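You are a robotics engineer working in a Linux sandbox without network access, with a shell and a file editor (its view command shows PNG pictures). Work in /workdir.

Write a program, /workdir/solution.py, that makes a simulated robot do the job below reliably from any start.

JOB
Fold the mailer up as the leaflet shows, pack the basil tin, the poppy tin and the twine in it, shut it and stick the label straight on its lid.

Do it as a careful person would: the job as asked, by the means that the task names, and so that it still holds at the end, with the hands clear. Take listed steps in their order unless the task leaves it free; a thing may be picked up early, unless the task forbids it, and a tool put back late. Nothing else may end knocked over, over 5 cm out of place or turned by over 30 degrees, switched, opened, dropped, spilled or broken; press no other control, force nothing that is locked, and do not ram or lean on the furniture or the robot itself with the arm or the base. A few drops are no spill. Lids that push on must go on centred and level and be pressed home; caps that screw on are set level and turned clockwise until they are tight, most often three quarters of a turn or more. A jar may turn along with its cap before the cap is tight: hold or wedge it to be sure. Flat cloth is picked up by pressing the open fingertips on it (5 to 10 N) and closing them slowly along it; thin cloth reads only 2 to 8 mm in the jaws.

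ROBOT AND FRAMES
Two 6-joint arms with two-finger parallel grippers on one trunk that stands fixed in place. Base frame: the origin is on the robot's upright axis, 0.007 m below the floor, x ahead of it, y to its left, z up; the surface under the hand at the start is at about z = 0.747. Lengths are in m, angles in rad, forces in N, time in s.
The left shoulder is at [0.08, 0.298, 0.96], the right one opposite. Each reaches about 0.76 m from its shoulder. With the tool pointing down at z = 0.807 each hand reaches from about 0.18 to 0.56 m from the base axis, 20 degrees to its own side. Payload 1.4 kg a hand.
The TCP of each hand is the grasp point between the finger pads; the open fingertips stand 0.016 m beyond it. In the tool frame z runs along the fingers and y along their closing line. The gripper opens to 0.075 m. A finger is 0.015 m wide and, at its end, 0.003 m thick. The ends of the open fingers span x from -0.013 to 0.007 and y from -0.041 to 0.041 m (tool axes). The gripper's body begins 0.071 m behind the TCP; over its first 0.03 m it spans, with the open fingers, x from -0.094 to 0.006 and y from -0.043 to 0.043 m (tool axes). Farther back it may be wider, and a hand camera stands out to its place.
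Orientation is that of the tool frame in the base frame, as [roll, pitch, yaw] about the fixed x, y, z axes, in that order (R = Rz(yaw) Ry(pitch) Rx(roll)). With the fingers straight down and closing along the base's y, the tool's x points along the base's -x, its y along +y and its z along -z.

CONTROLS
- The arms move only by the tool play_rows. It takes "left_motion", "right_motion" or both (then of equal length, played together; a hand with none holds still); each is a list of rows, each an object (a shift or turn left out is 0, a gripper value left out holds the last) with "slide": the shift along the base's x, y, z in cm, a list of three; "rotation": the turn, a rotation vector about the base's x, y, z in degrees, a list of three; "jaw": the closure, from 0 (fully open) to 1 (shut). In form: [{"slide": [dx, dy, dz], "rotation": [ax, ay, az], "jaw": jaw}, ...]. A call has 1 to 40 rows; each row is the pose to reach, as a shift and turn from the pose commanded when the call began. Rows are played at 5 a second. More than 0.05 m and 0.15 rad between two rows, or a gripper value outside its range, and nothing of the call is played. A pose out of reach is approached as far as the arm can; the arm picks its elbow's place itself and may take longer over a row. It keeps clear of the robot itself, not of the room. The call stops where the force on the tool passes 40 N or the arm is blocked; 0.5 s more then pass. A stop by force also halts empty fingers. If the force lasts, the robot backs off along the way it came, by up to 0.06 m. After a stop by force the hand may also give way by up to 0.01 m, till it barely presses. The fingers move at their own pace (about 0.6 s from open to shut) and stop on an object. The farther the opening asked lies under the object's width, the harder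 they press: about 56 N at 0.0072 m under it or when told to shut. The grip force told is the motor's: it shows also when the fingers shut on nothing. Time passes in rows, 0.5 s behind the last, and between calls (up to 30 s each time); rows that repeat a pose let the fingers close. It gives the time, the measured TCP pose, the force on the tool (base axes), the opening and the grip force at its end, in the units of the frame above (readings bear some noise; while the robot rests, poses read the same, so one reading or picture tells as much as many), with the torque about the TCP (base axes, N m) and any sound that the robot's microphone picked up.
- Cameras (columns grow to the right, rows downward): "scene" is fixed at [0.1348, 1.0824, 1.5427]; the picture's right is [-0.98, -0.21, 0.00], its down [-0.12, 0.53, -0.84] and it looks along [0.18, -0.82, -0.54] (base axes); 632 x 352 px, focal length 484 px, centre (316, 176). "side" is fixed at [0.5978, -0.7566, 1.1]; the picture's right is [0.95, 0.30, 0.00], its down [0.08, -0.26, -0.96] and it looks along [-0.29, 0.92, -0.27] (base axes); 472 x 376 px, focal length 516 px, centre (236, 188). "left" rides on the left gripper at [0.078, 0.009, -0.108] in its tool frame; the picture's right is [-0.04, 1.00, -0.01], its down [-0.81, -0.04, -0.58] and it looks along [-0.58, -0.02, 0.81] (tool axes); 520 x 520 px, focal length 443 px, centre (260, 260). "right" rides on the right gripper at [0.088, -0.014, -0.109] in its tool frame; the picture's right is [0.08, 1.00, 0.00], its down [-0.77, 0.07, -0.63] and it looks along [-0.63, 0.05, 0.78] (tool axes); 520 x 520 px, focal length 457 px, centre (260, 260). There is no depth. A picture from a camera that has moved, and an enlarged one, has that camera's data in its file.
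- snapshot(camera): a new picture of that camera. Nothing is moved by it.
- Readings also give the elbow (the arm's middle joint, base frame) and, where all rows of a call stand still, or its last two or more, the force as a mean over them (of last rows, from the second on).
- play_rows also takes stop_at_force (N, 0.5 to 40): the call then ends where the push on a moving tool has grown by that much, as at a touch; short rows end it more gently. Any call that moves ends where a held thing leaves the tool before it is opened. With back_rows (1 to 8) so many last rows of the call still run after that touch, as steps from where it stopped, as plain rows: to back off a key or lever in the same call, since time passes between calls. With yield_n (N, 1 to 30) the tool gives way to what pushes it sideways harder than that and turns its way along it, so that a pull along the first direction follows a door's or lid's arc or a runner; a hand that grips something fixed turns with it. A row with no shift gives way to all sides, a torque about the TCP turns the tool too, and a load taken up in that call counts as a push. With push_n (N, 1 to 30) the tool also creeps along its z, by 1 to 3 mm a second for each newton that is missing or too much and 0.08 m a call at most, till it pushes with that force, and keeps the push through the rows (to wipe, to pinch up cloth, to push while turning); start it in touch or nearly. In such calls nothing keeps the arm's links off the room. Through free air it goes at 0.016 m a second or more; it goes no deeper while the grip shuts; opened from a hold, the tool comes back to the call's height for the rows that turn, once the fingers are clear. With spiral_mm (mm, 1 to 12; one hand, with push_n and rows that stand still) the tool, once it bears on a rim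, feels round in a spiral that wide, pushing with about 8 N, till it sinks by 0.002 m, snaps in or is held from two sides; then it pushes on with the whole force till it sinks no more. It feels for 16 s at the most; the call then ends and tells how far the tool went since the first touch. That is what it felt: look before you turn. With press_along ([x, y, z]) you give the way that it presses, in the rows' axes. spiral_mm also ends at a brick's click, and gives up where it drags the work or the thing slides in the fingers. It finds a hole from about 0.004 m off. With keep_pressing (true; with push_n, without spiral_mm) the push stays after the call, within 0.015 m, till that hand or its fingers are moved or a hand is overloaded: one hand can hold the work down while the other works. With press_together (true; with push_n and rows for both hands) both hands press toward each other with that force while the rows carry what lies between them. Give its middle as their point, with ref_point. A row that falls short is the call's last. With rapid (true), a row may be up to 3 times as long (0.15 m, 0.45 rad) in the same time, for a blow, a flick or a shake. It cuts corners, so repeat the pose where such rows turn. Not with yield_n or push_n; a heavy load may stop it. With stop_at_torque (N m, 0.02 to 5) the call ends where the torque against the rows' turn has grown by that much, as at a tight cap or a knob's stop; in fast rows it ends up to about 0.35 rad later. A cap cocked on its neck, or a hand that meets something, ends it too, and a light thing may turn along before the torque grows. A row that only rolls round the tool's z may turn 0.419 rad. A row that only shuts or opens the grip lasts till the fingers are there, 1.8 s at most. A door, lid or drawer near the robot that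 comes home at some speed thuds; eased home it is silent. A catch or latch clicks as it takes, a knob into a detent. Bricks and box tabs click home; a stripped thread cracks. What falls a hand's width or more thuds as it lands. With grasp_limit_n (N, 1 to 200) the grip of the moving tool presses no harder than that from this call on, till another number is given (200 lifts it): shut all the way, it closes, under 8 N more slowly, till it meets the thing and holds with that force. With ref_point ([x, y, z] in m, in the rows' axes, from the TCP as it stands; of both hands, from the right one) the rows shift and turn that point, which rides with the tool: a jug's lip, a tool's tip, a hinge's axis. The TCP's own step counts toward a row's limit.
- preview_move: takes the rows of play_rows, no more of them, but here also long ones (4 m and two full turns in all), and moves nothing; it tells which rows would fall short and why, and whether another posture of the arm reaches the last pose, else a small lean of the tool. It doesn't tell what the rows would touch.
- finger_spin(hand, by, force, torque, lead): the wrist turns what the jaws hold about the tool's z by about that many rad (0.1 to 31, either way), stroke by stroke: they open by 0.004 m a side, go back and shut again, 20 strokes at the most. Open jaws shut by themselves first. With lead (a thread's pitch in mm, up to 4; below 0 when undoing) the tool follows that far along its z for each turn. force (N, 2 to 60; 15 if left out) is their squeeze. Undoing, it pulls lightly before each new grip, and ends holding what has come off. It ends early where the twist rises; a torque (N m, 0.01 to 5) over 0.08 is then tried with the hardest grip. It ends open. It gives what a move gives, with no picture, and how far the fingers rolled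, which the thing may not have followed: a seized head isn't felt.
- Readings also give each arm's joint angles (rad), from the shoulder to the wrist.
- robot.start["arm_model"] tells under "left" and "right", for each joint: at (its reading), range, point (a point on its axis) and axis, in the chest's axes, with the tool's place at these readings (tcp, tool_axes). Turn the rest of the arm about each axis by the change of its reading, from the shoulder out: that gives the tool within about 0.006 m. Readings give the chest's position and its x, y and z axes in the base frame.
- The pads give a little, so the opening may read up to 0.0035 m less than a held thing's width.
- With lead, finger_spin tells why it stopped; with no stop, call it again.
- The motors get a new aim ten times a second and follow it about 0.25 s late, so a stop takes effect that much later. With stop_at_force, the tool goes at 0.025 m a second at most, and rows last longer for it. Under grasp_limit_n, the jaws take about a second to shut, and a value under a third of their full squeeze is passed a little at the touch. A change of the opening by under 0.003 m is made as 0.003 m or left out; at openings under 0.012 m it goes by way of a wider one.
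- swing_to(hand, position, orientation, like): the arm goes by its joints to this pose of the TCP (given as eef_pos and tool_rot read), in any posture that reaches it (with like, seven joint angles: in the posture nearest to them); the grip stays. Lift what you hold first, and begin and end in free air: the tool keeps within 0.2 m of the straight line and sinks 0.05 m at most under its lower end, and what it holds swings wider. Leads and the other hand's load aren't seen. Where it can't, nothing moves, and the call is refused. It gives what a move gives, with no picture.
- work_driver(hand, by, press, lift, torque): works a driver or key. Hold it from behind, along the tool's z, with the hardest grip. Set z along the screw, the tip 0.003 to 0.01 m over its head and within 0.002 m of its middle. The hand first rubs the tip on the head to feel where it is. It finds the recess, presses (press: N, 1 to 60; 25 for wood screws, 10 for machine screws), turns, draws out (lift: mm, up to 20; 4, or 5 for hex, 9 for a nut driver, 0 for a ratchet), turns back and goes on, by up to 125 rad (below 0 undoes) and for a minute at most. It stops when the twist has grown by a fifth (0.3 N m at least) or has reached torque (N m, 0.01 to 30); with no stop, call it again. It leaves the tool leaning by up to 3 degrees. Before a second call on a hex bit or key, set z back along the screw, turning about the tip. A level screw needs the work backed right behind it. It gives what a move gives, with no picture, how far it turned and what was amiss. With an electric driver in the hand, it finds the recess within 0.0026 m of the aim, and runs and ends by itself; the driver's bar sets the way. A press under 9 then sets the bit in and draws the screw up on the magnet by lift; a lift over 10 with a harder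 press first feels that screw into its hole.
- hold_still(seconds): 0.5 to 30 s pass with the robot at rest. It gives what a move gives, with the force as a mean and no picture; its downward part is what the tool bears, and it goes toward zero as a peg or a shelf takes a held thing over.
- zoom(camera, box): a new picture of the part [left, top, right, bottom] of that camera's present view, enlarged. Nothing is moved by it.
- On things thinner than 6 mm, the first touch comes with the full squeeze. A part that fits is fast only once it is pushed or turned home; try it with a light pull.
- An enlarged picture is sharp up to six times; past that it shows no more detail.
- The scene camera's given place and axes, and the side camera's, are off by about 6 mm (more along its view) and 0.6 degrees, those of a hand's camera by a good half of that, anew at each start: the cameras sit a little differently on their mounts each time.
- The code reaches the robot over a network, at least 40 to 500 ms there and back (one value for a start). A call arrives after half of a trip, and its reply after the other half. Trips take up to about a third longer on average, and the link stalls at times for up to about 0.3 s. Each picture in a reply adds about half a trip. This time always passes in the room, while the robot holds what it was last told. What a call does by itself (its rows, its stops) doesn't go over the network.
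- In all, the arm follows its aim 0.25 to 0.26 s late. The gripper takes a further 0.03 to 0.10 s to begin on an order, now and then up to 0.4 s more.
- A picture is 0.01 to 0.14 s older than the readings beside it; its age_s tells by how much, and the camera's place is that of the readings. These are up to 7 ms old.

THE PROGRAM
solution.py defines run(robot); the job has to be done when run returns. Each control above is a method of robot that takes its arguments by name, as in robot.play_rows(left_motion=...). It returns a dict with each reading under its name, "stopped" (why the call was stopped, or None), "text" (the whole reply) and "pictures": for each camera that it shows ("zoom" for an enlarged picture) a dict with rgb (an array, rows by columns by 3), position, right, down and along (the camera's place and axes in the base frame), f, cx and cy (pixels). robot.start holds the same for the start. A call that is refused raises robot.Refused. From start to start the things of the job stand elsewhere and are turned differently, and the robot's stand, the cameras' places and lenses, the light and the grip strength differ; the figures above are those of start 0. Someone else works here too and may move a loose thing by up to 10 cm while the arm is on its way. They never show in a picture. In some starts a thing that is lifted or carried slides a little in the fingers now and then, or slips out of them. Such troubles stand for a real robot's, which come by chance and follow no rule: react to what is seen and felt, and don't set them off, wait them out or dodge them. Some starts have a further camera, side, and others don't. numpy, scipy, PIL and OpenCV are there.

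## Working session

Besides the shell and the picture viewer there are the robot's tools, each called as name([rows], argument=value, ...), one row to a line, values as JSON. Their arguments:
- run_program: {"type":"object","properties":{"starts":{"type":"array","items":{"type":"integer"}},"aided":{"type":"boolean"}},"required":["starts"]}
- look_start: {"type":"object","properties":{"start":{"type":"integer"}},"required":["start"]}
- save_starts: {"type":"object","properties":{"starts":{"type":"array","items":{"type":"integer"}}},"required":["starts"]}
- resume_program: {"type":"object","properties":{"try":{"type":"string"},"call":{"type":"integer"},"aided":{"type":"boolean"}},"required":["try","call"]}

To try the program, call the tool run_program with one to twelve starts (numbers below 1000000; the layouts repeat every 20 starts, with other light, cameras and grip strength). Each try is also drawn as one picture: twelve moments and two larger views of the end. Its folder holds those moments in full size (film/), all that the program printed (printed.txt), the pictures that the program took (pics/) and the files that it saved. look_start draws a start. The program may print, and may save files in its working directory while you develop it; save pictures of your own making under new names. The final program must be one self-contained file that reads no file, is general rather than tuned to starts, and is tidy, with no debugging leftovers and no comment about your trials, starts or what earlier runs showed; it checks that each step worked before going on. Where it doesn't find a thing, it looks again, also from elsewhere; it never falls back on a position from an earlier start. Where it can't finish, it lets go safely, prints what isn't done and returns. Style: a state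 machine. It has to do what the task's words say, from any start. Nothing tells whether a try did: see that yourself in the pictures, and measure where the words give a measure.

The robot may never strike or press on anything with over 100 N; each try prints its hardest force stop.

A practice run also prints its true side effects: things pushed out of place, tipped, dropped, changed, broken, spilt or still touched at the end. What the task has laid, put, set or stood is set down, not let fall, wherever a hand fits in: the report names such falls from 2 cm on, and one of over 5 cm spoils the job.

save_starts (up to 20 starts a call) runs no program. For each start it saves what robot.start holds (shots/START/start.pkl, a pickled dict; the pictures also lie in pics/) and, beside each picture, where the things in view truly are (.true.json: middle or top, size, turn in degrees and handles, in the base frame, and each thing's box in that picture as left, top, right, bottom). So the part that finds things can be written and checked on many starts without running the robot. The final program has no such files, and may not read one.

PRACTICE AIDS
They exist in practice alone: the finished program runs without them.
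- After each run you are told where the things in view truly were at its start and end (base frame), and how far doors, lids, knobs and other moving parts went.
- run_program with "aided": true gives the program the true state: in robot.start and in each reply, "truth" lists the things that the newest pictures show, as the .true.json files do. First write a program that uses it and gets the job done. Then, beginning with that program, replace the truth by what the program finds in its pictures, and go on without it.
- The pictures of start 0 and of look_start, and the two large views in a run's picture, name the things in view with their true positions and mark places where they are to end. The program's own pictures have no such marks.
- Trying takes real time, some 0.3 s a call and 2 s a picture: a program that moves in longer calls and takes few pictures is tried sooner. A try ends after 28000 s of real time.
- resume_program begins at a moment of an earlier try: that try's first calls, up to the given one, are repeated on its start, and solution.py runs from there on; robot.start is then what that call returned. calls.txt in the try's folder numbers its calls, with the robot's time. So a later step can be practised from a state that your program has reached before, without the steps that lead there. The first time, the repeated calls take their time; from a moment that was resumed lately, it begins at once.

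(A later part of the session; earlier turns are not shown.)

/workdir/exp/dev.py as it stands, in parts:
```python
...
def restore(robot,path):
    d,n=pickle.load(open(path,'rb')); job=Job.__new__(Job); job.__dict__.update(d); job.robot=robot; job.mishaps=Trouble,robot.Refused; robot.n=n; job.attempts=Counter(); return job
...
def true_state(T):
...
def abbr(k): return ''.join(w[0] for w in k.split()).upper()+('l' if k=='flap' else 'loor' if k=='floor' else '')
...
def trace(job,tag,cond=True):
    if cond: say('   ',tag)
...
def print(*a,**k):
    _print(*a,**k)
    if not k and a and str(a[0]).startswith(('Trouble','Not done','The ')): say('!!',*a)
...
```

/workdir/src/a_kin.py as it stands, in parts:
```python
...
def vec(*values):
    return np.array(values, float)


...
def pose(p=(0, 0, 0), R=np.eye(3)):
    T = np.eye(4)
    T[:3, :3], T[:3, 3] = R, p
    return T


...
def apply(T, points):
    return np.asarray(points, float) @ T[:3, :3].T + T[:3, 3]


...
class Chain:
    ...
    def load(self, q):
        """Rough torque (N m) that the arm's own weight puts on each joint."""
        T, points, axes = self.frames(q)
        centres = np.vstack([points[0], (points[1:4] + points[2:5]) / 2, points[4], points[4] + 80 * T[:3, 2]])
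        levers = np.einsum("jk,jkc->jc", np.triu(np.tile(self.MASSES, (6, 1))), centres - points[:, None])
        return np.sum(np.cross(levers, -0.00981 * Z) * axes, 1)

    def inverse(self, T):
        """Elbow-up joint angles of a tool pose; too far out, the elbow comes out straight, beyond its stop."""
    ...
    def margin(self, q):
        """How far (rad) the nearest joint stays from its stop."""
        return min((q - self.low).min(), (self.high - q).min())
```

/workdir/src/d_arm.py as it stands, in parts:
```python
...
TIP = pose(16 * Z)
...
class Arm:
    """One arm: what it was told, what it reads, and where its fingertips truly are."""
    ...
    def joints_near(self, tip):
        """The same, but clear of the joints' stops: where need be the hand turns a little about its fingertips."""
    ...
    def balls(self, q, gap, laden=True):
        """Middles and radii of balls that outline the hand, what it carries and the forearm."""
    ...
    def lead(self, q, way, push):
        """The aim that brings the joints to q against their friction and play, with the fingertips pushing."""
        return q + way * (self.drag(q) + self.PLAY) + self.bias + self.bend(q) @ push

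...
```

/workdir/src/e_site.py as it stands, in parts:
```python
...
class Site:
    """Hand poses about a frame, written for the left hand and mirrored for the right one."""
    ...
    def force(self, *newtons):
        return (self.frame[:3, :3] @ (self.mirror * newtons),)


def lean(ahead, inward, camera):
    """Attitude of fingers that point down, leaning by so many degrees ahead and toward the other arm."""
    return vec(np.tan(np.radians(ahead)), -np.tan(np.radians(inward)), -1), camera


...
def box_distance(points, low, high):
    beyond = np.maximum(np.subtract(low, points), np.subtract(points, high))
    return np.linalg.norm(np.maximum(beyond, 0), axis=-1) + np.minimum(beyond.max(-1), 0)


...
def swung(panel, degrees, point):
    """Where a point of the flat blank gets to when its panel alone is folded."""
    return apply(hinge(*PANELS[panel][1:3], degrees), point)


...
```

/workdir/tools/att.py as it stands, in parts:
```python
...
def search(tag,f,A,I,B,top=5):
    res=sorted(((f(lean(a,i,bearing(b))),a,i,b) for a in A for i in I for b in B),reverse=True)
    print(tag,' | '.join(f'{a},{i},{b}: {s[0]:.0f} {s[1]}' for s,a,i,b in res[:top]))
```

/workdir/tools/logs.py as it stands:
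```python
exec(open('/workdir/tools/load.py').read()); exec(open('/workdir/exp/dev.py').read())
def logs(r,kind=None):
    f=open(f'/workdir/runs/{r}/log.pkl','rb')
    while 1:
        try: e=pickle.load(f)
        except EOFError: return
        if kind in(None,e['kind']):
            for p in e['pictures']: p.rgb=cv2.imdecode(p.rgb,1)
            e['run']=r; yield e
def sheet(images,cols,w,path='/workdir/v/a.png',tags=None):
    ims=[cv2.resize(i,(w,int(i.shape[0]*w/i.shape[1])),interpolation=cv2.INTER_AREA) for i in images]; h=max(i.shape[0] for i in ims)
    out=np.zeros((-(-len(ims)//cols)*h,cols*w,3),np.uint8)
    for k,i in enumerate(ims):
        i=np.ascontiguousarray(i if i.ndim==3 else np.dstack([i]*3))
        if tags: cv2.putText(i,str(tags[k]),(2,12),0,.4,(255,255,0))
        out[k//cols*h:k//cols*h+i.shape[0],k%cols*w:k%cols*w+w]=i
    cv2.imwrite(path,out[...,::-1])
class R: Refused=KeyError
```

```bash
cd /workdir; cat > /tmp/b.py <<'EOF'
exec(open('/workdir/tools/logs.py').read())
O=pickle.load(open('runs/093_start214/body.pkl','rb')); st=pickle.load(open('shots/0/start.pkl','rb'))
print(O[1][-1]); last=None
for side,k,y,z,T,t in O:
    a=Arm(side,st); m=re.search(r"row 2: ([^;]*); short by ([\d.]+) m and ([\d.]+)",t)
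    if (side,k,y)!=last: print(); print(side[0],k,y,end=': '); last=side,k,y
    if not m or 'body' not in m[1] or 'row 1' in t: print('-',end=' | '); continue
    T=pose((1000*float(m[2]),0,0))@T; q=a.chain.inverse(T); p,r=a.balls(q,75); i=np.argmin(box_distance(p,(-200,-440,0),(170,440,850))-r)
    c=apply(T@TIP,(85,0,-124)); print('tip%.0f cam %.0f,%.0f'%((T@TIP)[0,3],c[0],c[2]),'' if np.allclose(c,p[i],atol=1) else 'b%d %.0f,%.0f r%d'%(i-len(p),p[i,0],p[i,2],r[i]),end=' | ')
EOF
python3 /tmp/b.py
```

```text
left hand would fall short: row 2 (row 2: the arm would meet the robot's body; short by 0.128 m and 0.0 rad; no clear posture reaches the last pose from here)

l 0 20: tip212 cam 127,738  | tip268 cam 183,798  | tip268 cam 183,848  | tip172 cam 87,908 b-190 166,817 r0 | - | 
l 0 170: - | tip268 cam 183,798  | tip268 cam 183,848  | tip211 cam 126,908  | tip231 cam 146,968 b-188 225,875 r0 | 
l 1 20: tip265 cam 125,735  | tip328 cam 188,795  | tip328 cam 188,845  | tip178 cam 38,905 b-190 173,846 r0 | - | 
l 1 170: tip266 cam 126,735  | tip327 cam 187,795  | tip327 cam 187,845  | tip180 cam 40,905 b-182 170,853 r0 | - | 
l 2 20: tip295 cam 176,772  | tip305 cam 186,832  | tip193 cam 74,882 b-90 169,842 r0 | tip173 cam 54,942 b-189 167,848 r0 | - | 
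l 2 170: tip295 cam 176,772  | tip306 cam 187,832  | tip195 cam 76,882 b-90 171,842 r0 | tip175 cam 56,942 b-189 169,848 r0 | - | 
l 3 20: tip242 cam 141,768  | tip285 cam 184,828  | tip186 cam 85,878 b-19 179,843 r12 | tip178 cam 77,938 b-148 167,846 r0 | - | 
l 3 170: tip196 cam 95,768  | tip286 cam 185,828  | tip222 cam 121,878  | tip227 cam 126,938 b-88 213,859 r0 | tip214 cam 113,998 b-188 208,885 r0 | 
l 4 20: tip268 cam 183,792  | tip263 cam 178,852  | tip173 cam 88,902 b-132 166,807 r0 | tip172 cam 87,962 b-190 166,834 r0 | - | 
l 4 170: tip267 cam 182,792  | tip263 cam 178,852  | tip181 cam 96,902 b-159 175,828 r0 | tip190 cam 105,962 b-190 184,834 r0 | - | 
l 5 20: tip296 cam 236,776 b-16 197,838 r42 | tip265 cam 205,836 b-17 183,871 r33 | tip265 cam 205,886 b-39 171,825 r0 | tip224 cam 164,946 b-147 169,852 r0 | - | 
l 5 170: tip298 cam 238,776 b-16 199,838 r42 | tip265 cam 205,836 b-17 183,871 r33 | tip265 cam 205,886 b-39 171,825 r0 | tip224 cam 164,946 b-147 169,852 r0 | tip168 cam 108,1006 b-187 135,889 r0 | 
l 6 20: tip356 cam 275,761 b-1 198,875 r40 | tip318 cam 237,821 b-16 187,871 r42 | tip273 cam 192,871 b-38 181,839 r12 | tip255 cam 174,931 b-79 173,853 r0 | tip161 cam 80,991 b-187 134,882 r0 | 
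l 6 170: tip377 cam 296,761 b-1 202,868 r40 | tip318 cam 237,821 b-16 187,871 r42 | tip273 cam 192,871 b-38 181,839 r12 | tip255 cam 174,931 b-79 173,853 r0 | tip199 cam 118,991 b-187 172,882 r0 | 
r 0 20: tip208 cam 123,738  | tip266 cam 181,798  | tip266 cam 181,848  | tip169 cam 84,908 b-189 162,817 r0 | - | 
r 1 20: tip260 cam 120,735  | tip328 cam 188,795  | tip328 cam 188,845  | tip171 cam 31,905 b-190 166,846 r0 | - | 
r 2 20: tip298 cam 179,772  | tip306 cam 187,832  | tip189 cam 70,882 b-87 165,842 r0 | tip170 cam 51,942 b-190 164,848 r0 | - | 
r 3 20: tip269 cam 168,768  | tip284 cam 183,828  | tip181 cam 80,878 b-22 174,843 r12 | tip176 cam 75,938 b-147 165,846 r0 | - | 
r 4 20: tip265 cam 180,792  | tip261 cam 176,852  | tip168 cam 83,902 b-190 162,806 r0 | tip169 cam 84,962 b-189 163,834 r0 | - | 
r 5 20: tip296 cam 236,776 b-16 197,838 r42 | tip265 cam 205,836 b-17 183,871 r33 | tip265 cam 205,886 b-40 171,825 r0 | tip223 cam 163,946 b-148 168,852 r0 | - | 
r 6 20: tip356 cam 275,761 b-2 198,875 r40 | tip316 cam 235,821 b-16 185,871 r42 | tip273 cam 192,871 b-35 181,839 r12 | tip253 cam 172,931 b-84 172,851 r0 | tip161 cam 80,991 b-188 134,882 r0 | 
```

```bash
cd /workdir; cat > /tmp/b.py <<'EOF'
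exec(open('/workdir/tools/logs.py').read())
def room(a,q,gap):
    e=a.errors; a.errors=0*e; p,r=a.balls(q,gap); a.errors=e
    return (box_distance(p,(-200,-440,770),(166,440,850))-r).min()
for f in sorted(glob.glob('runs/092_*/state_*_BACK.pkl')+glob.glob('runs/085_*/state_*_BACK.pkl')):
    j=restore(R(),f); a=j.left; s=f[9:17]
    for dx in 0,20:
        site=Site(pose(dx*X)@j.stations['back'],a); hook=lean(0,62,-X)
        q0,q1=(a.joints_near(site(swung('back',d,(168,72,-8)),hook)[0]) for d in(135,143))
        s+=' | back %.0f m %.2f %.2f'%(room(a,a.lead(q1,np.sign(q1-q0),site.force(-2,0,-2.6)[0]),0),min(a.margin(site(swung('back',d,(168,y,-8)),hook)[0]) for d in (20,60,90,143) for y in(72,170)), j.right.margin(Site(pose(dx*X)@j.stations['back'],j.right)((0,188,0),lean(0,40,Y))[0]))
    for a in j.arms:
        site=Site(j.stations[a.side+' side'],a); q=a.joints_near(site((0,100,8),lean(34,0,-X))[0]); s+=' | '+a.side[0]+' '+' '.join('%.0f'%room(a,a.lead(q,0,-F*Z),9) for F in(0,6,12,20))
    a=j.left; site=Site(j.stations['front'],a); q=a.joints_near(site((18,45,0),lean(10,38,-X))[0]); s+=' | front '+' '.join('%.0f'%room(a,a.lead(q,0,vec(-F,0,-23)),0) for F in(3,7,10,12))
    print(s)
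EOF
python3 /tmp/b.py
```

```text
start203 | back 11 m 0.44 0.44 | back 29 m 0.44 0.43 | l 87 68 50 26 | r 82 64 46 23 | front 61 43 31 24
start205 | back 0 m 0.45 0.44 | back 17 m 0.45 0.44 | l 73 55 37 13 | r 69 52 34 12 | front 47 29 17 10
start206 | back 6 m 0.45 0.58 | back 20 m 0.45 0.57 | l 73 54 34 9 | r 69 51 34 11 | front 54 36 23 15
start207 | back 0 m 0.42 0.45 | back 15 m 0.42 0.44 | l 74 54 35 10 | r 75 57 40 17 | front 44 27 15 7
start210 | back 3 m 0.44 0.64 | back 23 m 0.44 0.63 | l 83 63 44 20 | r 77 62 46 27 | front 60 41 29 21
start211 | back -2 m 0.45 0.52 | back 12 m 0.45 0.51 | l 70 52 33 9 | r 67 49 31 8 | front 43 25 13 6
start212 | back 7 m 0.45 0.49 | back 24 m 0.45 0.48 | l 79 61 44 22 | r 79 62 46 24 | front 75 58 46 39
start213 | back -6 m 0.45 0.46 | back 13 m 0.45 0.45 | l 72 55 37 14 | r 67 48 30 6 | front 45 28 15 8
start214 | back -17 m 0.40 0.62 | back -6 m 0.45 0.61 | l 57 38 18 -7 | r 64 48 32 11 | front 27 9 -4 -12
start214 | back -17 m 0.40 0.62 | back -6 m 0.45 0.61 | l 57 38 18 -7 | r 64 48 32 11 | front 27 9 -4 -12
start214 | back -17 m 0.40 0.62 | back -6 m 0.45 0.61 | l 57 38 18 -7 | r 64 48 32 11 | front 27 9 -4 -12
start214 | back -17 m 0.40 0.62 | back -6 m 0.45 0.61 | l 57 38 18 -7 | r 64 48 32 11 | front 27 9 -4 -12
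start215 | back -3 m 0.49 0.56 | back 14 m 0.49 0.54 | l 72 53 33 9 | r 64 48 31 10 | front 66 48 35 28
start216 | back -1 m 0.41 0.85 | back 18 m 0.33 0.85 | l 77 54 31 2 | r 80 68 56 42 | front 89 70 57 49
start217 | back 1 m 0.43 0.41 | back 14 m 0.43 0.41 | l 66 49 32 9 | r 53 33 13 -12 | front 68 50 38 31
start218 | back 6 m 0.43 0.44 | back 24 m 0.43 0.43 | l 77 60 43 21 | r 62 45 27 4 | front 61 44 32 25
start219 | back 8 m 0.48 0.60 | back 18 m 0.49 0.59 | l 64 45 26 2 | r 58 41 24 2 | front 49 31 19 12
start220 | back 8 m 0.45 0.49 | back 23 m 0.45 0.48 | l 77 57 38 13 | r 76 59 43 21 | front 55 36 24 16
start221 | back 4 m 0.45 0.65 | back 17 m 0.45 0.63 | l 66 47 28 4 | r 60 44 28 7 | front 89 72 60 53
start222 | back 8 m 0.26 0.81 | back 22 m 0.17 0.88 | l 76 58 41 19 | r 57 40 24 2 | front 66 48 36 28
start223 | back 3 m 0.44 0.39 | back 21 m 0.44 0.39 | l 78 61 43 20 | r 76 58 40 17 | front 52 35 23 15
```

```bash
cd /workdir; ./show 092_start220 BACK LEFT_SIDE | cut -c1-150; cat > /tmp/b.py <<'EOF'
exec(open('/workdir/tools/logs.py').read())
ims=[];tags=[]
for e in logs('092_start220','measure'):
    if 360<e['n']<530:
        M,f=true_state(e['truth']); print(e['n'],{abbr(k):round(v) for k,v in f.items() if 'right' in k or k=='front'})
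        if e['n'] in(485,495,515,521): ims.append((255*(e['pictures'][1].rgb/255)**.7).astype(np.uint8)); tags.append(e['n'])
sheet(ims,4,400,tags=tags)
for r in sorted(glob.glob('runs/09[2]_*')+glob.glob('runs/08[15]_*')):
    out={}
    for e in logs(r[5:],'measure'):
        f=e['fit'][1]
        for s in 'left','right':
            if e['step']==s.upper()+'_SIDE' and s not in out: t=true_state(e['truth'])[1]; out[s]=[round(t.get(k,f[k])) for k in(s+' front ear',s+' back ear','front')]
    t=open(r+'/trace.txt').read(); print(r[5:],out,t.count('LEFT_SIDE #'),t.count('RIGHT_SIDE #'))
EOF
python3 /tmp/b.py
```

```text
BACK #0 call 286 t 690
 dragged [array([ 3., -5., -2.]), array([ 1., -4., -5.])]
 fit [296] 0.97 moved 19 12 -1.0 | 
 dragged [array([ 3., -3., -2.]), array([ 1., -2., -5.])]
 fit [306] 0.98 moved 8 5 -0.4 | 
 hold [-0.2 1.3 0.2] [0.1 0.2 0.1] force [-0.3 0.7 27.3]
 back 60:1.6/-3 90:1.1/2 115:1.5/-0 132:1.5/-4 142:1.8/1 143:2.1/0 75:0.0/0
 fit [328] 0.97 moved 0 0 0.2 B=74 | 
RIGHT_EARS #0 call 328 t 800
 dragged [array([-13., 2., -7.]), array([-1., -2., -5.])]
 fit [338] 0.97 moved 1 -6 0.1 | 
 hold [0.9 1.1 0.4] [-0. -0.1 -0. ] force [ 1.9 -3.6 12.4]
 right back ear 60:0.6/1 110:0.8/-2 150:0.5/-1 151:0.4/0 70:0.0/1
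 right front ear 60:0.6/10 110:2.1/-8 150:0.5/0 151:0.6/1 70:0.0/3
 fit [366] 0.95 moved -0 -0 0.1 RFE=75 RBE=83 | 
LEFT_EARS #0 call 366 t 901
 dragged [array([ 0., -4., -5.]), array([-4., -2., -5.])]
 fit [376] 0.97 moved 7 8 -0.3 | 
 hold [-0.7 1.2 0. ] [ 0.4 -0.4 0.2] force [ 3.6 2.4 11.4]
 left back ear 60:0.6/-0 110:0.6/-0 150:0.5/-2 151:0.0/1 70:0.0/2
 left front ear 60:0.6/4 110:1.3/-3 150:0.6/-2 151:0.3/-0 70:0.0/1
 fit [404] 0.96 moved -0 0 -0.1 LFE=77 LBE=83 | 
LEFT_SIDE #0 call 404 t 1000
366 {'RFE': 78, 'RW': 0, 'RBE': 84, 'RT': 0, 'RO': 0, 'RI': 0, 'F': 88}
376 {'RFE': 78, 'RW': 0, 'RBE': 84, 'RT': 0, 'RI': 0, 'RO': 0, 'F': 88}
404 {'RFE': 78, 'RW': 0, 'RBE': 84, 'RT': 0, 'F': 88}
414 {'RW': 0, 'RBE': 84, 'RFE': 77, 'RO': 1, 'F': 88}
434 {'RW': 0, 'RBE': 84, 'RFE': 77, 'RO': 1, 'F': 86}
473 {'RW': 0, 'RBE': 84, 'RFE': 77, 'RO': 1, 'F': 88}
485 {'RW': 0, 'RFE': 77, 'RBE': 84, 'F': 88}
495 {'RW': 0, 'F': 88}
515 {'RW': 0, 'F': 89}
521 {'RW': 0, 'RFE': 46, 'RBE': 84, 'F': 89}
529 {'RW': 0, 'F': 89}
081_start121 {'left': [80, 81, 85], 'right': [71, 78, 88]} 1 1
081_start122 {'left': [79, 82, 83], 'right': [75, 79, 88]} 1 1
081_start123 {'left': [80, 81, 86], 'right': [73, 80, 88]} 1 1
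081_start126 {'left': [78, 82, 80], 'right': [75, 78, 88]} 4 1
081_start128 {'left': [81, 80, 81], 'right': [73, 79, 88]} 1 1
081_start130 {'left': [80, 79, 82], 'right': [76, 79, 88]} 1 1
081_start132 {'left': [81, 81, 85], 'right': [75, 81, 88]} 1 1
081_start133 {'left': [80, 82, 86], 'right': [74, 80, 88]} 1 1
081_start134 {'left': [78, 79, 84], 'right': [74, 81, 88]} 2 1
081_start135 {'left': [78, 81, 84], 'right': [73, 79, 88]} 2 1
081_start136 {'left': [80, 83, 83], 'right': [74, 80, 88]} 1 2
081_start137 {'left': [76, 81, 84], 'right': [72, 78, 88]} 1 1
085_start203 {'left': [80, 82, 85], 'right': [74, 78, 88]} 1 1
085_start205 {'left': [78, 79, 85], 'right': [75, 78, 88]} 1 1
085_start206 {'left': [79, 83, 86], 'right': [69, 78, 88]} 2 1
085_start207 {'left': [78, 85, 87], 'right': [74, 80, 88]} 1 1
085_start210 {'left': [79, 80, 82], 'right': [69, 77, 88]} 1 1
085_start211 {'left': [77, 79, 85], 'right': [72, 78, 88]} 1 1
092_start212 {'left': [80, 81, 84], 'right': [72, 79, 88]} 1 2
092_start213 {'left': [78, 80, 85], 'right': [75, 80, 88]} 4 1
092_start214 {} 0 0
092_start215 {'left': [79, 80, 87], 'right': [72, 80, 88]} 1 1
092_start216 {'left': [82, 81, 85], 'right': [74, 80, 88]} 1 1
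092_start217 {'left': [77, 81, 87], 'right': [73, 77, 88]} 1 1
092_start218 {'left': [79, 81, 84], 'right': [73, 79, 88]} 1 1
092_start219 {'left': [79, 79, 84], 'right': [73, 79, 88]} 1 1
092_start220 {'left': [81, 82, 88], 'right': [75, 82, 88]} 1 9
092_start221 {'left': [80, 81, 85], 'right': [72, 80, 88]} 1 1
092_start222 {'left': [80, 82, 85], 'right': [74, 79, 88]} 3 1
092_start223 {'left': [77, 82, 85], 'right': [73, 80, 88]} 1 1
```

View /workdir/v/a.png

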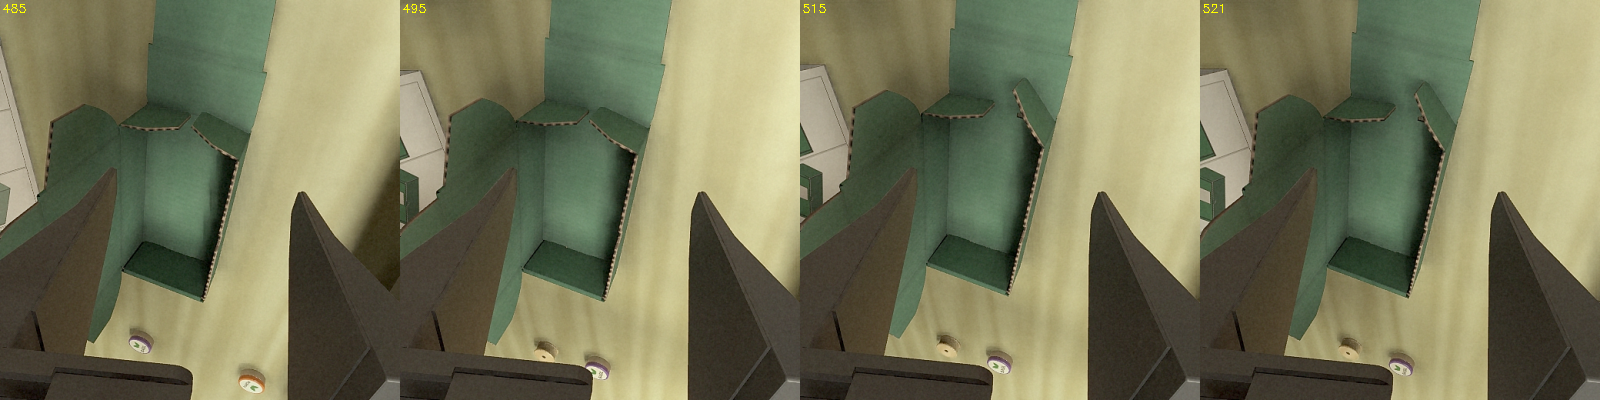

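```bash
cd /workdir; ls; wc -l src/*; cat src/d_arm.py
```

```text
__pycache__
dryall
exp
last
mk
old
pics
runs
shots
show
solution.py
src
start0
tools
v
   152 src/a_kin.py
    98 src/b_model.py
   178 src/c_vision.py
   182 src/cc_shape.py
   121 src/cd_things.py
   314 src/d_arm.py
   160 src/e_site.py
   156 src/f_job.py
   526 src/g_fold.py
   251 src/h_pack.py
   162 src/i_main.py
  2300 total
# -------------------------------------------------------------------- arms

OPEN = 75.0
TIP = pose(16 * Z)


class Trouble(Exception):
    """A step did not work."""


class OutOfReach(Trouble):
    """A hand can't get to where it is wanted."""


def pointing(fingers, camera):
    """Hand orientation from the way the fingers point and the side on which the camera stands out."""
    z = unit(np.asarray(fingers, float))
    y = unit(np.cross(z, camera))
    return np.array([np.cross(y, z), y, z]).T


@lru_cache(None)
def hand_shape(gap):
    """Balls (x, y, z, radius) that outline a hand, in the frame of its fingertips."""
    balls = []
    for back in (0, 8, 15, 22, 32, 42, 50, 57, 69):
        reach = np.interp(back, (0, 22, 42, 57), (7, 29, 55, 94))
        thick = np.interp(back, (0, 27, 69), (1.6, 6.5, 23.7))
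        balls += [(x, s * (gap / 2 + y), -back, 0) for x in np.linspace(6.5, -reach, 2 + back // 12)
                  for y in (0, thick) for s in (1, -1)]
    balls += [(x, y, -92, 12) for x in np.linspace(-82, -6, 5) for y in np.linspace(-31, 31, 4)]
    balls += [(-44, 0, z, 33) for z in (-125, -150)] + [(-44, 0, -182, 42)]
    return np.array(balls + [(x, 0, -124, 8) for x in (10, 30, 50)] + [(85, 0, -124, 25)])


class Arm:
    """One arm: what it was told, what it reads, and where its fingertips truly are."""

    # Errors of the readings: base pose, joint zeros, sag per torque, joint scale, camera mount, lens.
    BASE, ZERO, SAG, SCALE, MOUNT, LENS = (slice(6 * k, 6 * k + 6) for k in range(6))
    SPREAD = np.r_[15, 15, 15, 0.015, 0.015, 0.02, 0.01, 0.02, 0.02, 0.05, 0.03, 0.06,
                   1e-6, 0.001, 0.001, 0.01, 0.008, 1e-6, [0.005] * 6, 3, 3, 3, [0.005] * 3, 0.008, 0.004, 0.004]
    PLAY = vec(3.5, 2.0, 1.2, 1.1, 2.2, 1.3) / 1000
    STIFFNESS = vec(80, 80, 80, 10, 10, 10)
    MIDDLE = vec(0, 0.8, 1.5, 0.6, 0, 0)

    def __init__(self, side, start):
        self.side, self.sign = side, 1 if side == "left" else -1
        self.chain = Chain(start["arm_model"][side], np.array(start["chest position"]))
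        self.errors = np.zeros(len(self.SPREAD))
        self.friction, self.bias = vec(6.5, 27, 16, 18, 17, 15) / 1000, vec(0, -4.5, -1.5, 0, 0, 0) / 1000
        self.aim = self.read_pose(start)
        self.way, self.gap_aim = np.zeros(6), 1000 * start[side + "_finger_gap"]
        self.push, self.turned, self.carrying, self.taken_at = np.zeros(3), None, [], None
        self.update(start)
        picture = Picture(start["pictures"][side])
        self.mount, self.lens = inv(self.read @ TIP) @ picture.told, (picture.f, picture.centre)
        self.goal, self.sights, self.fingers = self.tip, [], []

    def read_pose(self, reply):
        turn = Rotation.from_euler("xyz", reply[self.side + "_tool_rot"]).as_matrix()
        return pose(1000 * np.array(reply[self.side + "_eef_pos"]), turn)

    def update(self, reply):
        self.read = self.read_pose(reply)
        self.q = self.chain.joints(reply[self.side + "_joint angles"])
        finer = self.chain.inverse(self.read)
        if np.abs(finer - self.q).max() < 0.01:
            self.q = finer
        self.lag = self.chain.inverse(self.aim) - self.q
        self.slack = np.clip((self.lag - self.bias) / self.friction, -1, 1)
        self.gap = 1000 * reply[self.side + "_finger_gap"]
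        self.force = np.array(reply[self.side + "_ft_force"])

    def joint_errors(self, q, slack, errors):
        return (errors[self.ZERO] + errors[self.SAG] * self.chain.load(q) + errors[self.SCALE] * (q - self.MIDDLE)
                - self.PLAY * slack)

    def tip_at(self, q, slack, errors):
        true = self.chain.forward(q + self.joint_errors(q, slack, errors))
        return self.base_error(errors) @ true @ TIP

    def base_error(self, errors):
        return pose(self.chain.base) @ nudge(errors[self.BASE]) @ pose(-self.chain.base)

    @property
    def tip(self):
        return self.tip_at(self.q, self.slack, self.errors)

    def joints_for(self, tip):
        """The readings at which the fingertips truly stand at this pose."""
        true = self.chain.inverse(inv(self.base_error(self.errors)) @ tip @ inv(TIP))
        return true - self.joint_errors(true - self.errors[self.ZERO], 0, self.errors)

    def margin(self, tip):
        return self.chain.margin(self.joints_for(tip))

    def joints_near(self, tip):
        """The same, but clear of the joints' stops: where need be the hand turns a little about its fingertips."""
        def misfit(q):
            T = self.tip_at(q, 0, self.errors)
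            return np.r_[(T - tip)[:3, 3], 15 * rot_log(T[:3, :3] @ tip[:3, :3].T)]

        def slopes(q):
            return np.vstack([self.levers(q), 15 * self.chain.jacobian(q)[3:]])

        q, bounds = self.joints_for(tip), (self.chain.low + 0.08, self.chain.high - 0.08)
        if self.chain.margin(q) < 0.08:
            q = least_squares(misfit, np.clip(q, *bounds), slopes, bounds, "dogbox", xtol=1e-4, max_nfev=60).x
            if np.any(apart(self.tip_at(q, 0, self.errors), tip) > vec(3, 0.5)):
                raise OutOfReach(f"the {self.side} arm can't reach {tip[:3, 3].round()}")
        return q

    def balls(self, q, gap, laden=True):
        """Middles and radii of balls that outline the hand, what it carries and the forearm."""
        (*_, elbow, wrist, centre, _), (*_, pitch, swing, _) = self.chain.frames(q)[1:]
        hand = np.vstack([hand_shape(round(self.gap if self.carrying else gap)), *self.carrying * laden])
        links = np.vstack([np.linspace(wrist, elbow, 7), centre - 45 * swing, centre - 74 * swing,
                           wrist + 10 * pitch, wrist - 10 * pitch])
        middles = apply(self.tip_at(q, 0, self.errors), hand[:, :3]), apply(self.base_error(self.errors), links)
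        return np.vstack(middles), np.r_[hand[:, 3], 42, [36] * 6, 38, 38, 40, 40]

    def drag(self, q):
        """How far each moving joint trails its aim."""
        return self.friction + vec(0, 0.002 * (abs(self.chain.load(q)[1]) - 9), 0, 0, 0, 0)

    def levers(self, q):
        J = self.chain.jacobian(q)
        return J[:3] + np.cross(J[3:].T, TIP[2, 3] * J[3:, 5]).T

    def bend(self, q):
        """Matrix of how far (rad) the joints yield to a newton on the fingertips."""
        return (self.levers(q) / self.STIFFNESS).T / 1000

    def lead(self, q, way, push):
        """The aim that brings the joints to q against their friction and play, with the fingertips pushing."""
        return q + way * (self.drag(q) + self.PLAY) + self.bias + self.bend(q) @ push

    def give(self):
        """Matrix of how far (mm) the fingertips yield to a newton."""
        return self.levers(self.q) @ self.bend(self.q)

    def short(self):
        """What is left (mm) of the way to the goal."""
        return (self.goal - self.tip)[:3, 3]

    def place_camera(self, picture):
        """Corrects a picture's pose and lens by what is known of this arm's errors."""
        picture.pose = self.tip @ inv(self.read @ TIP) @ picture.told @ nudge(self.errors[self.MOUNT])
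        zoom, *shift = self.errors[self.LENS]
        picture.f, picture.centre = picture.f * (1 + zoom), picture.centre + picture.f * np.array(shift)

    def pixel_misfit(self, matches, camera, errors):
        points, pixels, normals = matches
        local, (zoom, *shift), (f, centre) = apply(inv(camera), points), errors[self.LENS], self.lens
        return np.sum((centre + f * ((1 + zoom) * local[:, :2] / local[:, 2:] + shift) - pixels) * normals, 1)

    def add_sight(self, matches, camera):
        """Keeps matches between known points and pixels, allowing for a little unmodelled error at each pose."""
        matches = [column[::len(column) // 100 + 1] for column in matches]
        r = self.pixel_misfit(matches, camera, self.errors)
        J = np.array([self.pixel_misfit(matches, camera @ nudge(v), self.errors) - r
                      for v in np.diag(np.repeat([0.5, 0.0015], 3))]).T
        noise = np.diag(0.7 ** 2 + 2 * r ** 2) + J @ J.T
        self.sights.append((self.q, self.slack, matches, np.linalg.inv(np.linalg.cholesky(noise))))

    def calibrate(self):
        def misfit(errors):
            mount = self.mount @ nudge(errors[self.MOUNT])
            return np.concatenate(
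                [self.pixel_misfit(matches, mount, errors) for matches in self.fingers]
                + [white @ self.pixel_misfit(matches, self.tip_at(q, slack, errors) @ mount, errors)
                   for q, slack, matches, white in self.sights])

        self.errors, _ = gauss_newton(misfit, self.errors, self.SPREAD, 2, 50)
        self.errors, _ = gauss_newton(misfit, self.errors, self.SPREAD, 1, 3)
        self.goal = self.tip


class Body:
    """Both arms and the cameras."""

    def __init__(self, robot):
        self.robot = robot
        self.left, self.right = self.arms = Arm("left", robot.start), Arm("right", robot.start)
        self.card_green = {"left": 0.3, "right": 0.3, "scene": 0.3}
        self.scene_error = np.eye(4)
        self.scene_view = Picture(robot.snapshot(camera="scene")["pictures"]["scene"])
        self.heard, self.resting = "", False

    def note(self, reply):
        for arm in self.arms:
            arm.update(reply)
        self.heard += " ".join(re.findall("heard:.*", reply["text"]))
        self.resting = False

    def play(self, aims, **options):
        """Plays lists of (joint aim, gap), one for each arm that moves, as rows."""
        steps = [{arm: (arm.chain.forward(np.clip(q, arm.chain.low + 0.01, arm.chain.high - 0.01)), gap)
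                  for arm, (q, gap) in zip(aims, step)} for step in zip(*aims.values())]
        hitches = 0
        while steps:
            rows = [{arm: (arm.aim, arm.gap_aim) for arm in aims}]
            for ends in steps:
                last = rows[-1]
                parts = 1 + int(max(max(np.divide(apart(last[arm][0], ends[arm][0]), (49, 0.147))) for arm in aims))
                rows += [{arm: (blend(last[arm][0], end, (k + 1) / parts), gap) for arm, (end, gap) in ends.items()}
                         for k in range(parts)]
            chunk, steps = rows[1:41], rows[41:]
            motions = {arm.side + "_motion": [
                {"slide": ((T[:3, 3] - arm.aim[:3, 3]) / 10).tolist(),
                 "rotation": np.degrees(rot_log(T[:3, :3] @ arm.aim[:3, :3].T)).tolist(),
                 "jaw": float(np.clip(1 - gap / OPEN, 0, 1))}
                for T, gap in (row[arm] for row in chunk)] for arm in aims}
            reply = self.robot.play_rows(**motions, **options)
            ended = reply["stopped"] or re.search(rf"would meet|out of reach[^(]*\b{len(chunk)}\b", reply["text"])
            for arm in aims:
                arm.aim, arm.gap_aim = (arm.read_pose(reply), chunk[-1][arm][1]) if ended else chunk[-1][arm]
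            self.note(reply)
            if ended:
                self.regain()
            passing = re.search(r"row (\d+)[^:\n]*: the (arm would meet|held thing left)", reply["text"])
            dropped = "left the tool" in reply["text"] and any(arm.carrying for arm in aims)
            stopped = dropped or reply["stopped"] and not passing
            if passing and not dropped and len(rows) > 2 and hitches < 6:
                hitches += 1
                steps = rows[int(passing[1]) + max(1, hitches - 1):] or rows[-1:]
            elif stopped or ended and any(apart(arm.read, chunk[-1][arm][0])[0] > 35 and not arm.push.any()
                                          for arm in aims):
                for arm in aims:
                    arm.goal, arm.push, arm.turned = arm.tip, np.zeros(3), None
                    arm.carrying = [] if dropped else arm.carrying
                raise Trouble(f"a move was stopped: {reply['stopped']}") if stopped else OutOfReach("a move fell short")

    def regain(self):
        """After a call that ended early the commanded poses are unknown; a swing to a given pose settles each."""
        for arm in self.arms:
            place, turn = arm.aim[:3, 3] / 1000, Rotation.from_matrix(arm.aim[:3, :3]).as_euler("xyz")
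            try:
                self.note(self.robot.swing_to(hand=arm.side, position=place.tolist(), orientation=turn.tolist()))
            except self.robot.Refused:
                arm.aim = arm.read

    def move(self, paths, speed=60.0, **options):
        """Moves one or both arms in step. A waypoint gives any of: fingertip pose, gap, force to push with."""
        aims = {arm: [] for arm in paths}
        last = {arm: [arm.gap_aim, arm.push, arm.goal] for arm in paths}
        turned = {arm: arm.q - arm.PLAY * arm.slack if arm.turned is None else arm.turned for arm in paths}
        ways = {arm: arm.way for arm in paths}
        for step in zip(*paths.values()):
            ends, count = {arm: list(last[arm]) for arm in paths}, 1
            for arm, waypoint in zip(paths, step):
                for part in waypoint if isinstance(waypoint, tuple) else [waypoint]:
                    ends[arm][np.ndim(part)] = part
                (gap0, push0, T0), (gap, push, T) = last[arm], ends[arm]
                change = (*apart(T0, T), abs(gap - gap0), np.linalg.norm(push - push0))
                count = max(count, 1 + int(max(change / vec(speed / 5, min(0.13, speed / 500), 20, speed / 20))))
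            for arm in paths:
                (gap0, push0, T0), (gap, push, T) = last[arm], ends[arm]
                for t in np.arange(1, count + 1) / count:
                    q = arm.joints_near(blend(T0, T, t))
                    moved = np.abs(q - turned[arm]) > 0.002
                    ways[arm] = np.where(moved, np.sign(q - turned[arm]), ways[arm])
                    turned[arm] = np.where(moved, q, turned[arm])
                    if T is T0:
                        strain = arm.bend(q) @ (push - push0)
                        ways[arm] = np.where(np.abs(strain) > arm.friction, np.sign(strain), ways[arm])
                    aims[arm].append((arm.lead(q, ways[arm], push0 + t * (push - push0)), gap0 + t * (gap - gap0)))
            last = ends
        for arm in paths:
            (_, arm.push, arm.goal), arm.way, arm.turned = last[arm], ways[arm], turned[arm]
        self.play(aims, **options)

    def settle(self, *arms, tolerance=1.2, tries=3):
        """Takes out what friction left of the last move; for hands in free air."""
        for _ in range(tries):
            aims = {}
            for arm in arms:
                if apart(arm.tip, arm.goal)[0] > tolerance:
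                    q = arm.joints_near(arm.goal)
                    short = q - (arm.q - arm.PLAY * arm.slack)
                    back = short * arm.way < -0.003
                    arm.way = np.where(back, -arm.way, arm.way)
                    aim = np.where(back, arm.lead(q, arm.way, arm.push), arm.q + arm.lag + short)
                    aims[arm] = [(aim, arm.gap_aim)] * 2
            if not aims:
                return
            self.play(aims)

    def look(self, arm):
        """A picture from a hand's camera, once the arms have come to rest."""
        if not self.resting:
            self.note(self.robot.hold_still(seconds=0.7))
            self.resting = True
        data = self.robot.snapshot(camera=arm.side)["pictures"][arm.side]
        picture = Picture(data, self.card_green[arm.side])
        arm.place_camera(picture)
        return picture

    def overview(self, points=None):
        """A picture from the scene camera, enlarged about the given points."""
        self.scene_view.pose = self.scene_view.told @ self.scene_error
        if points is None:
            data = self.robot.snapshot(camera="scene")["pictures"]["scene"]
        else:
            pixels = self.scene_view.project(points).reshape(-1, 2)
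            low = np.clip(pixels.min(0) - 4, 0, self.scene_view.size - 30)
            high = np.clip(pixels.max(0) + 4, low + 30, self.scene_view.size)
            data = self.robot.zoom(camera="scene", box=[int(v) for v in (*low, *high)])["pictures"]["zoom"]
        picture = Picture(data, self.card_green["scene"])
        picture.pose = picture.told @ self.scene_error
        return picture
```

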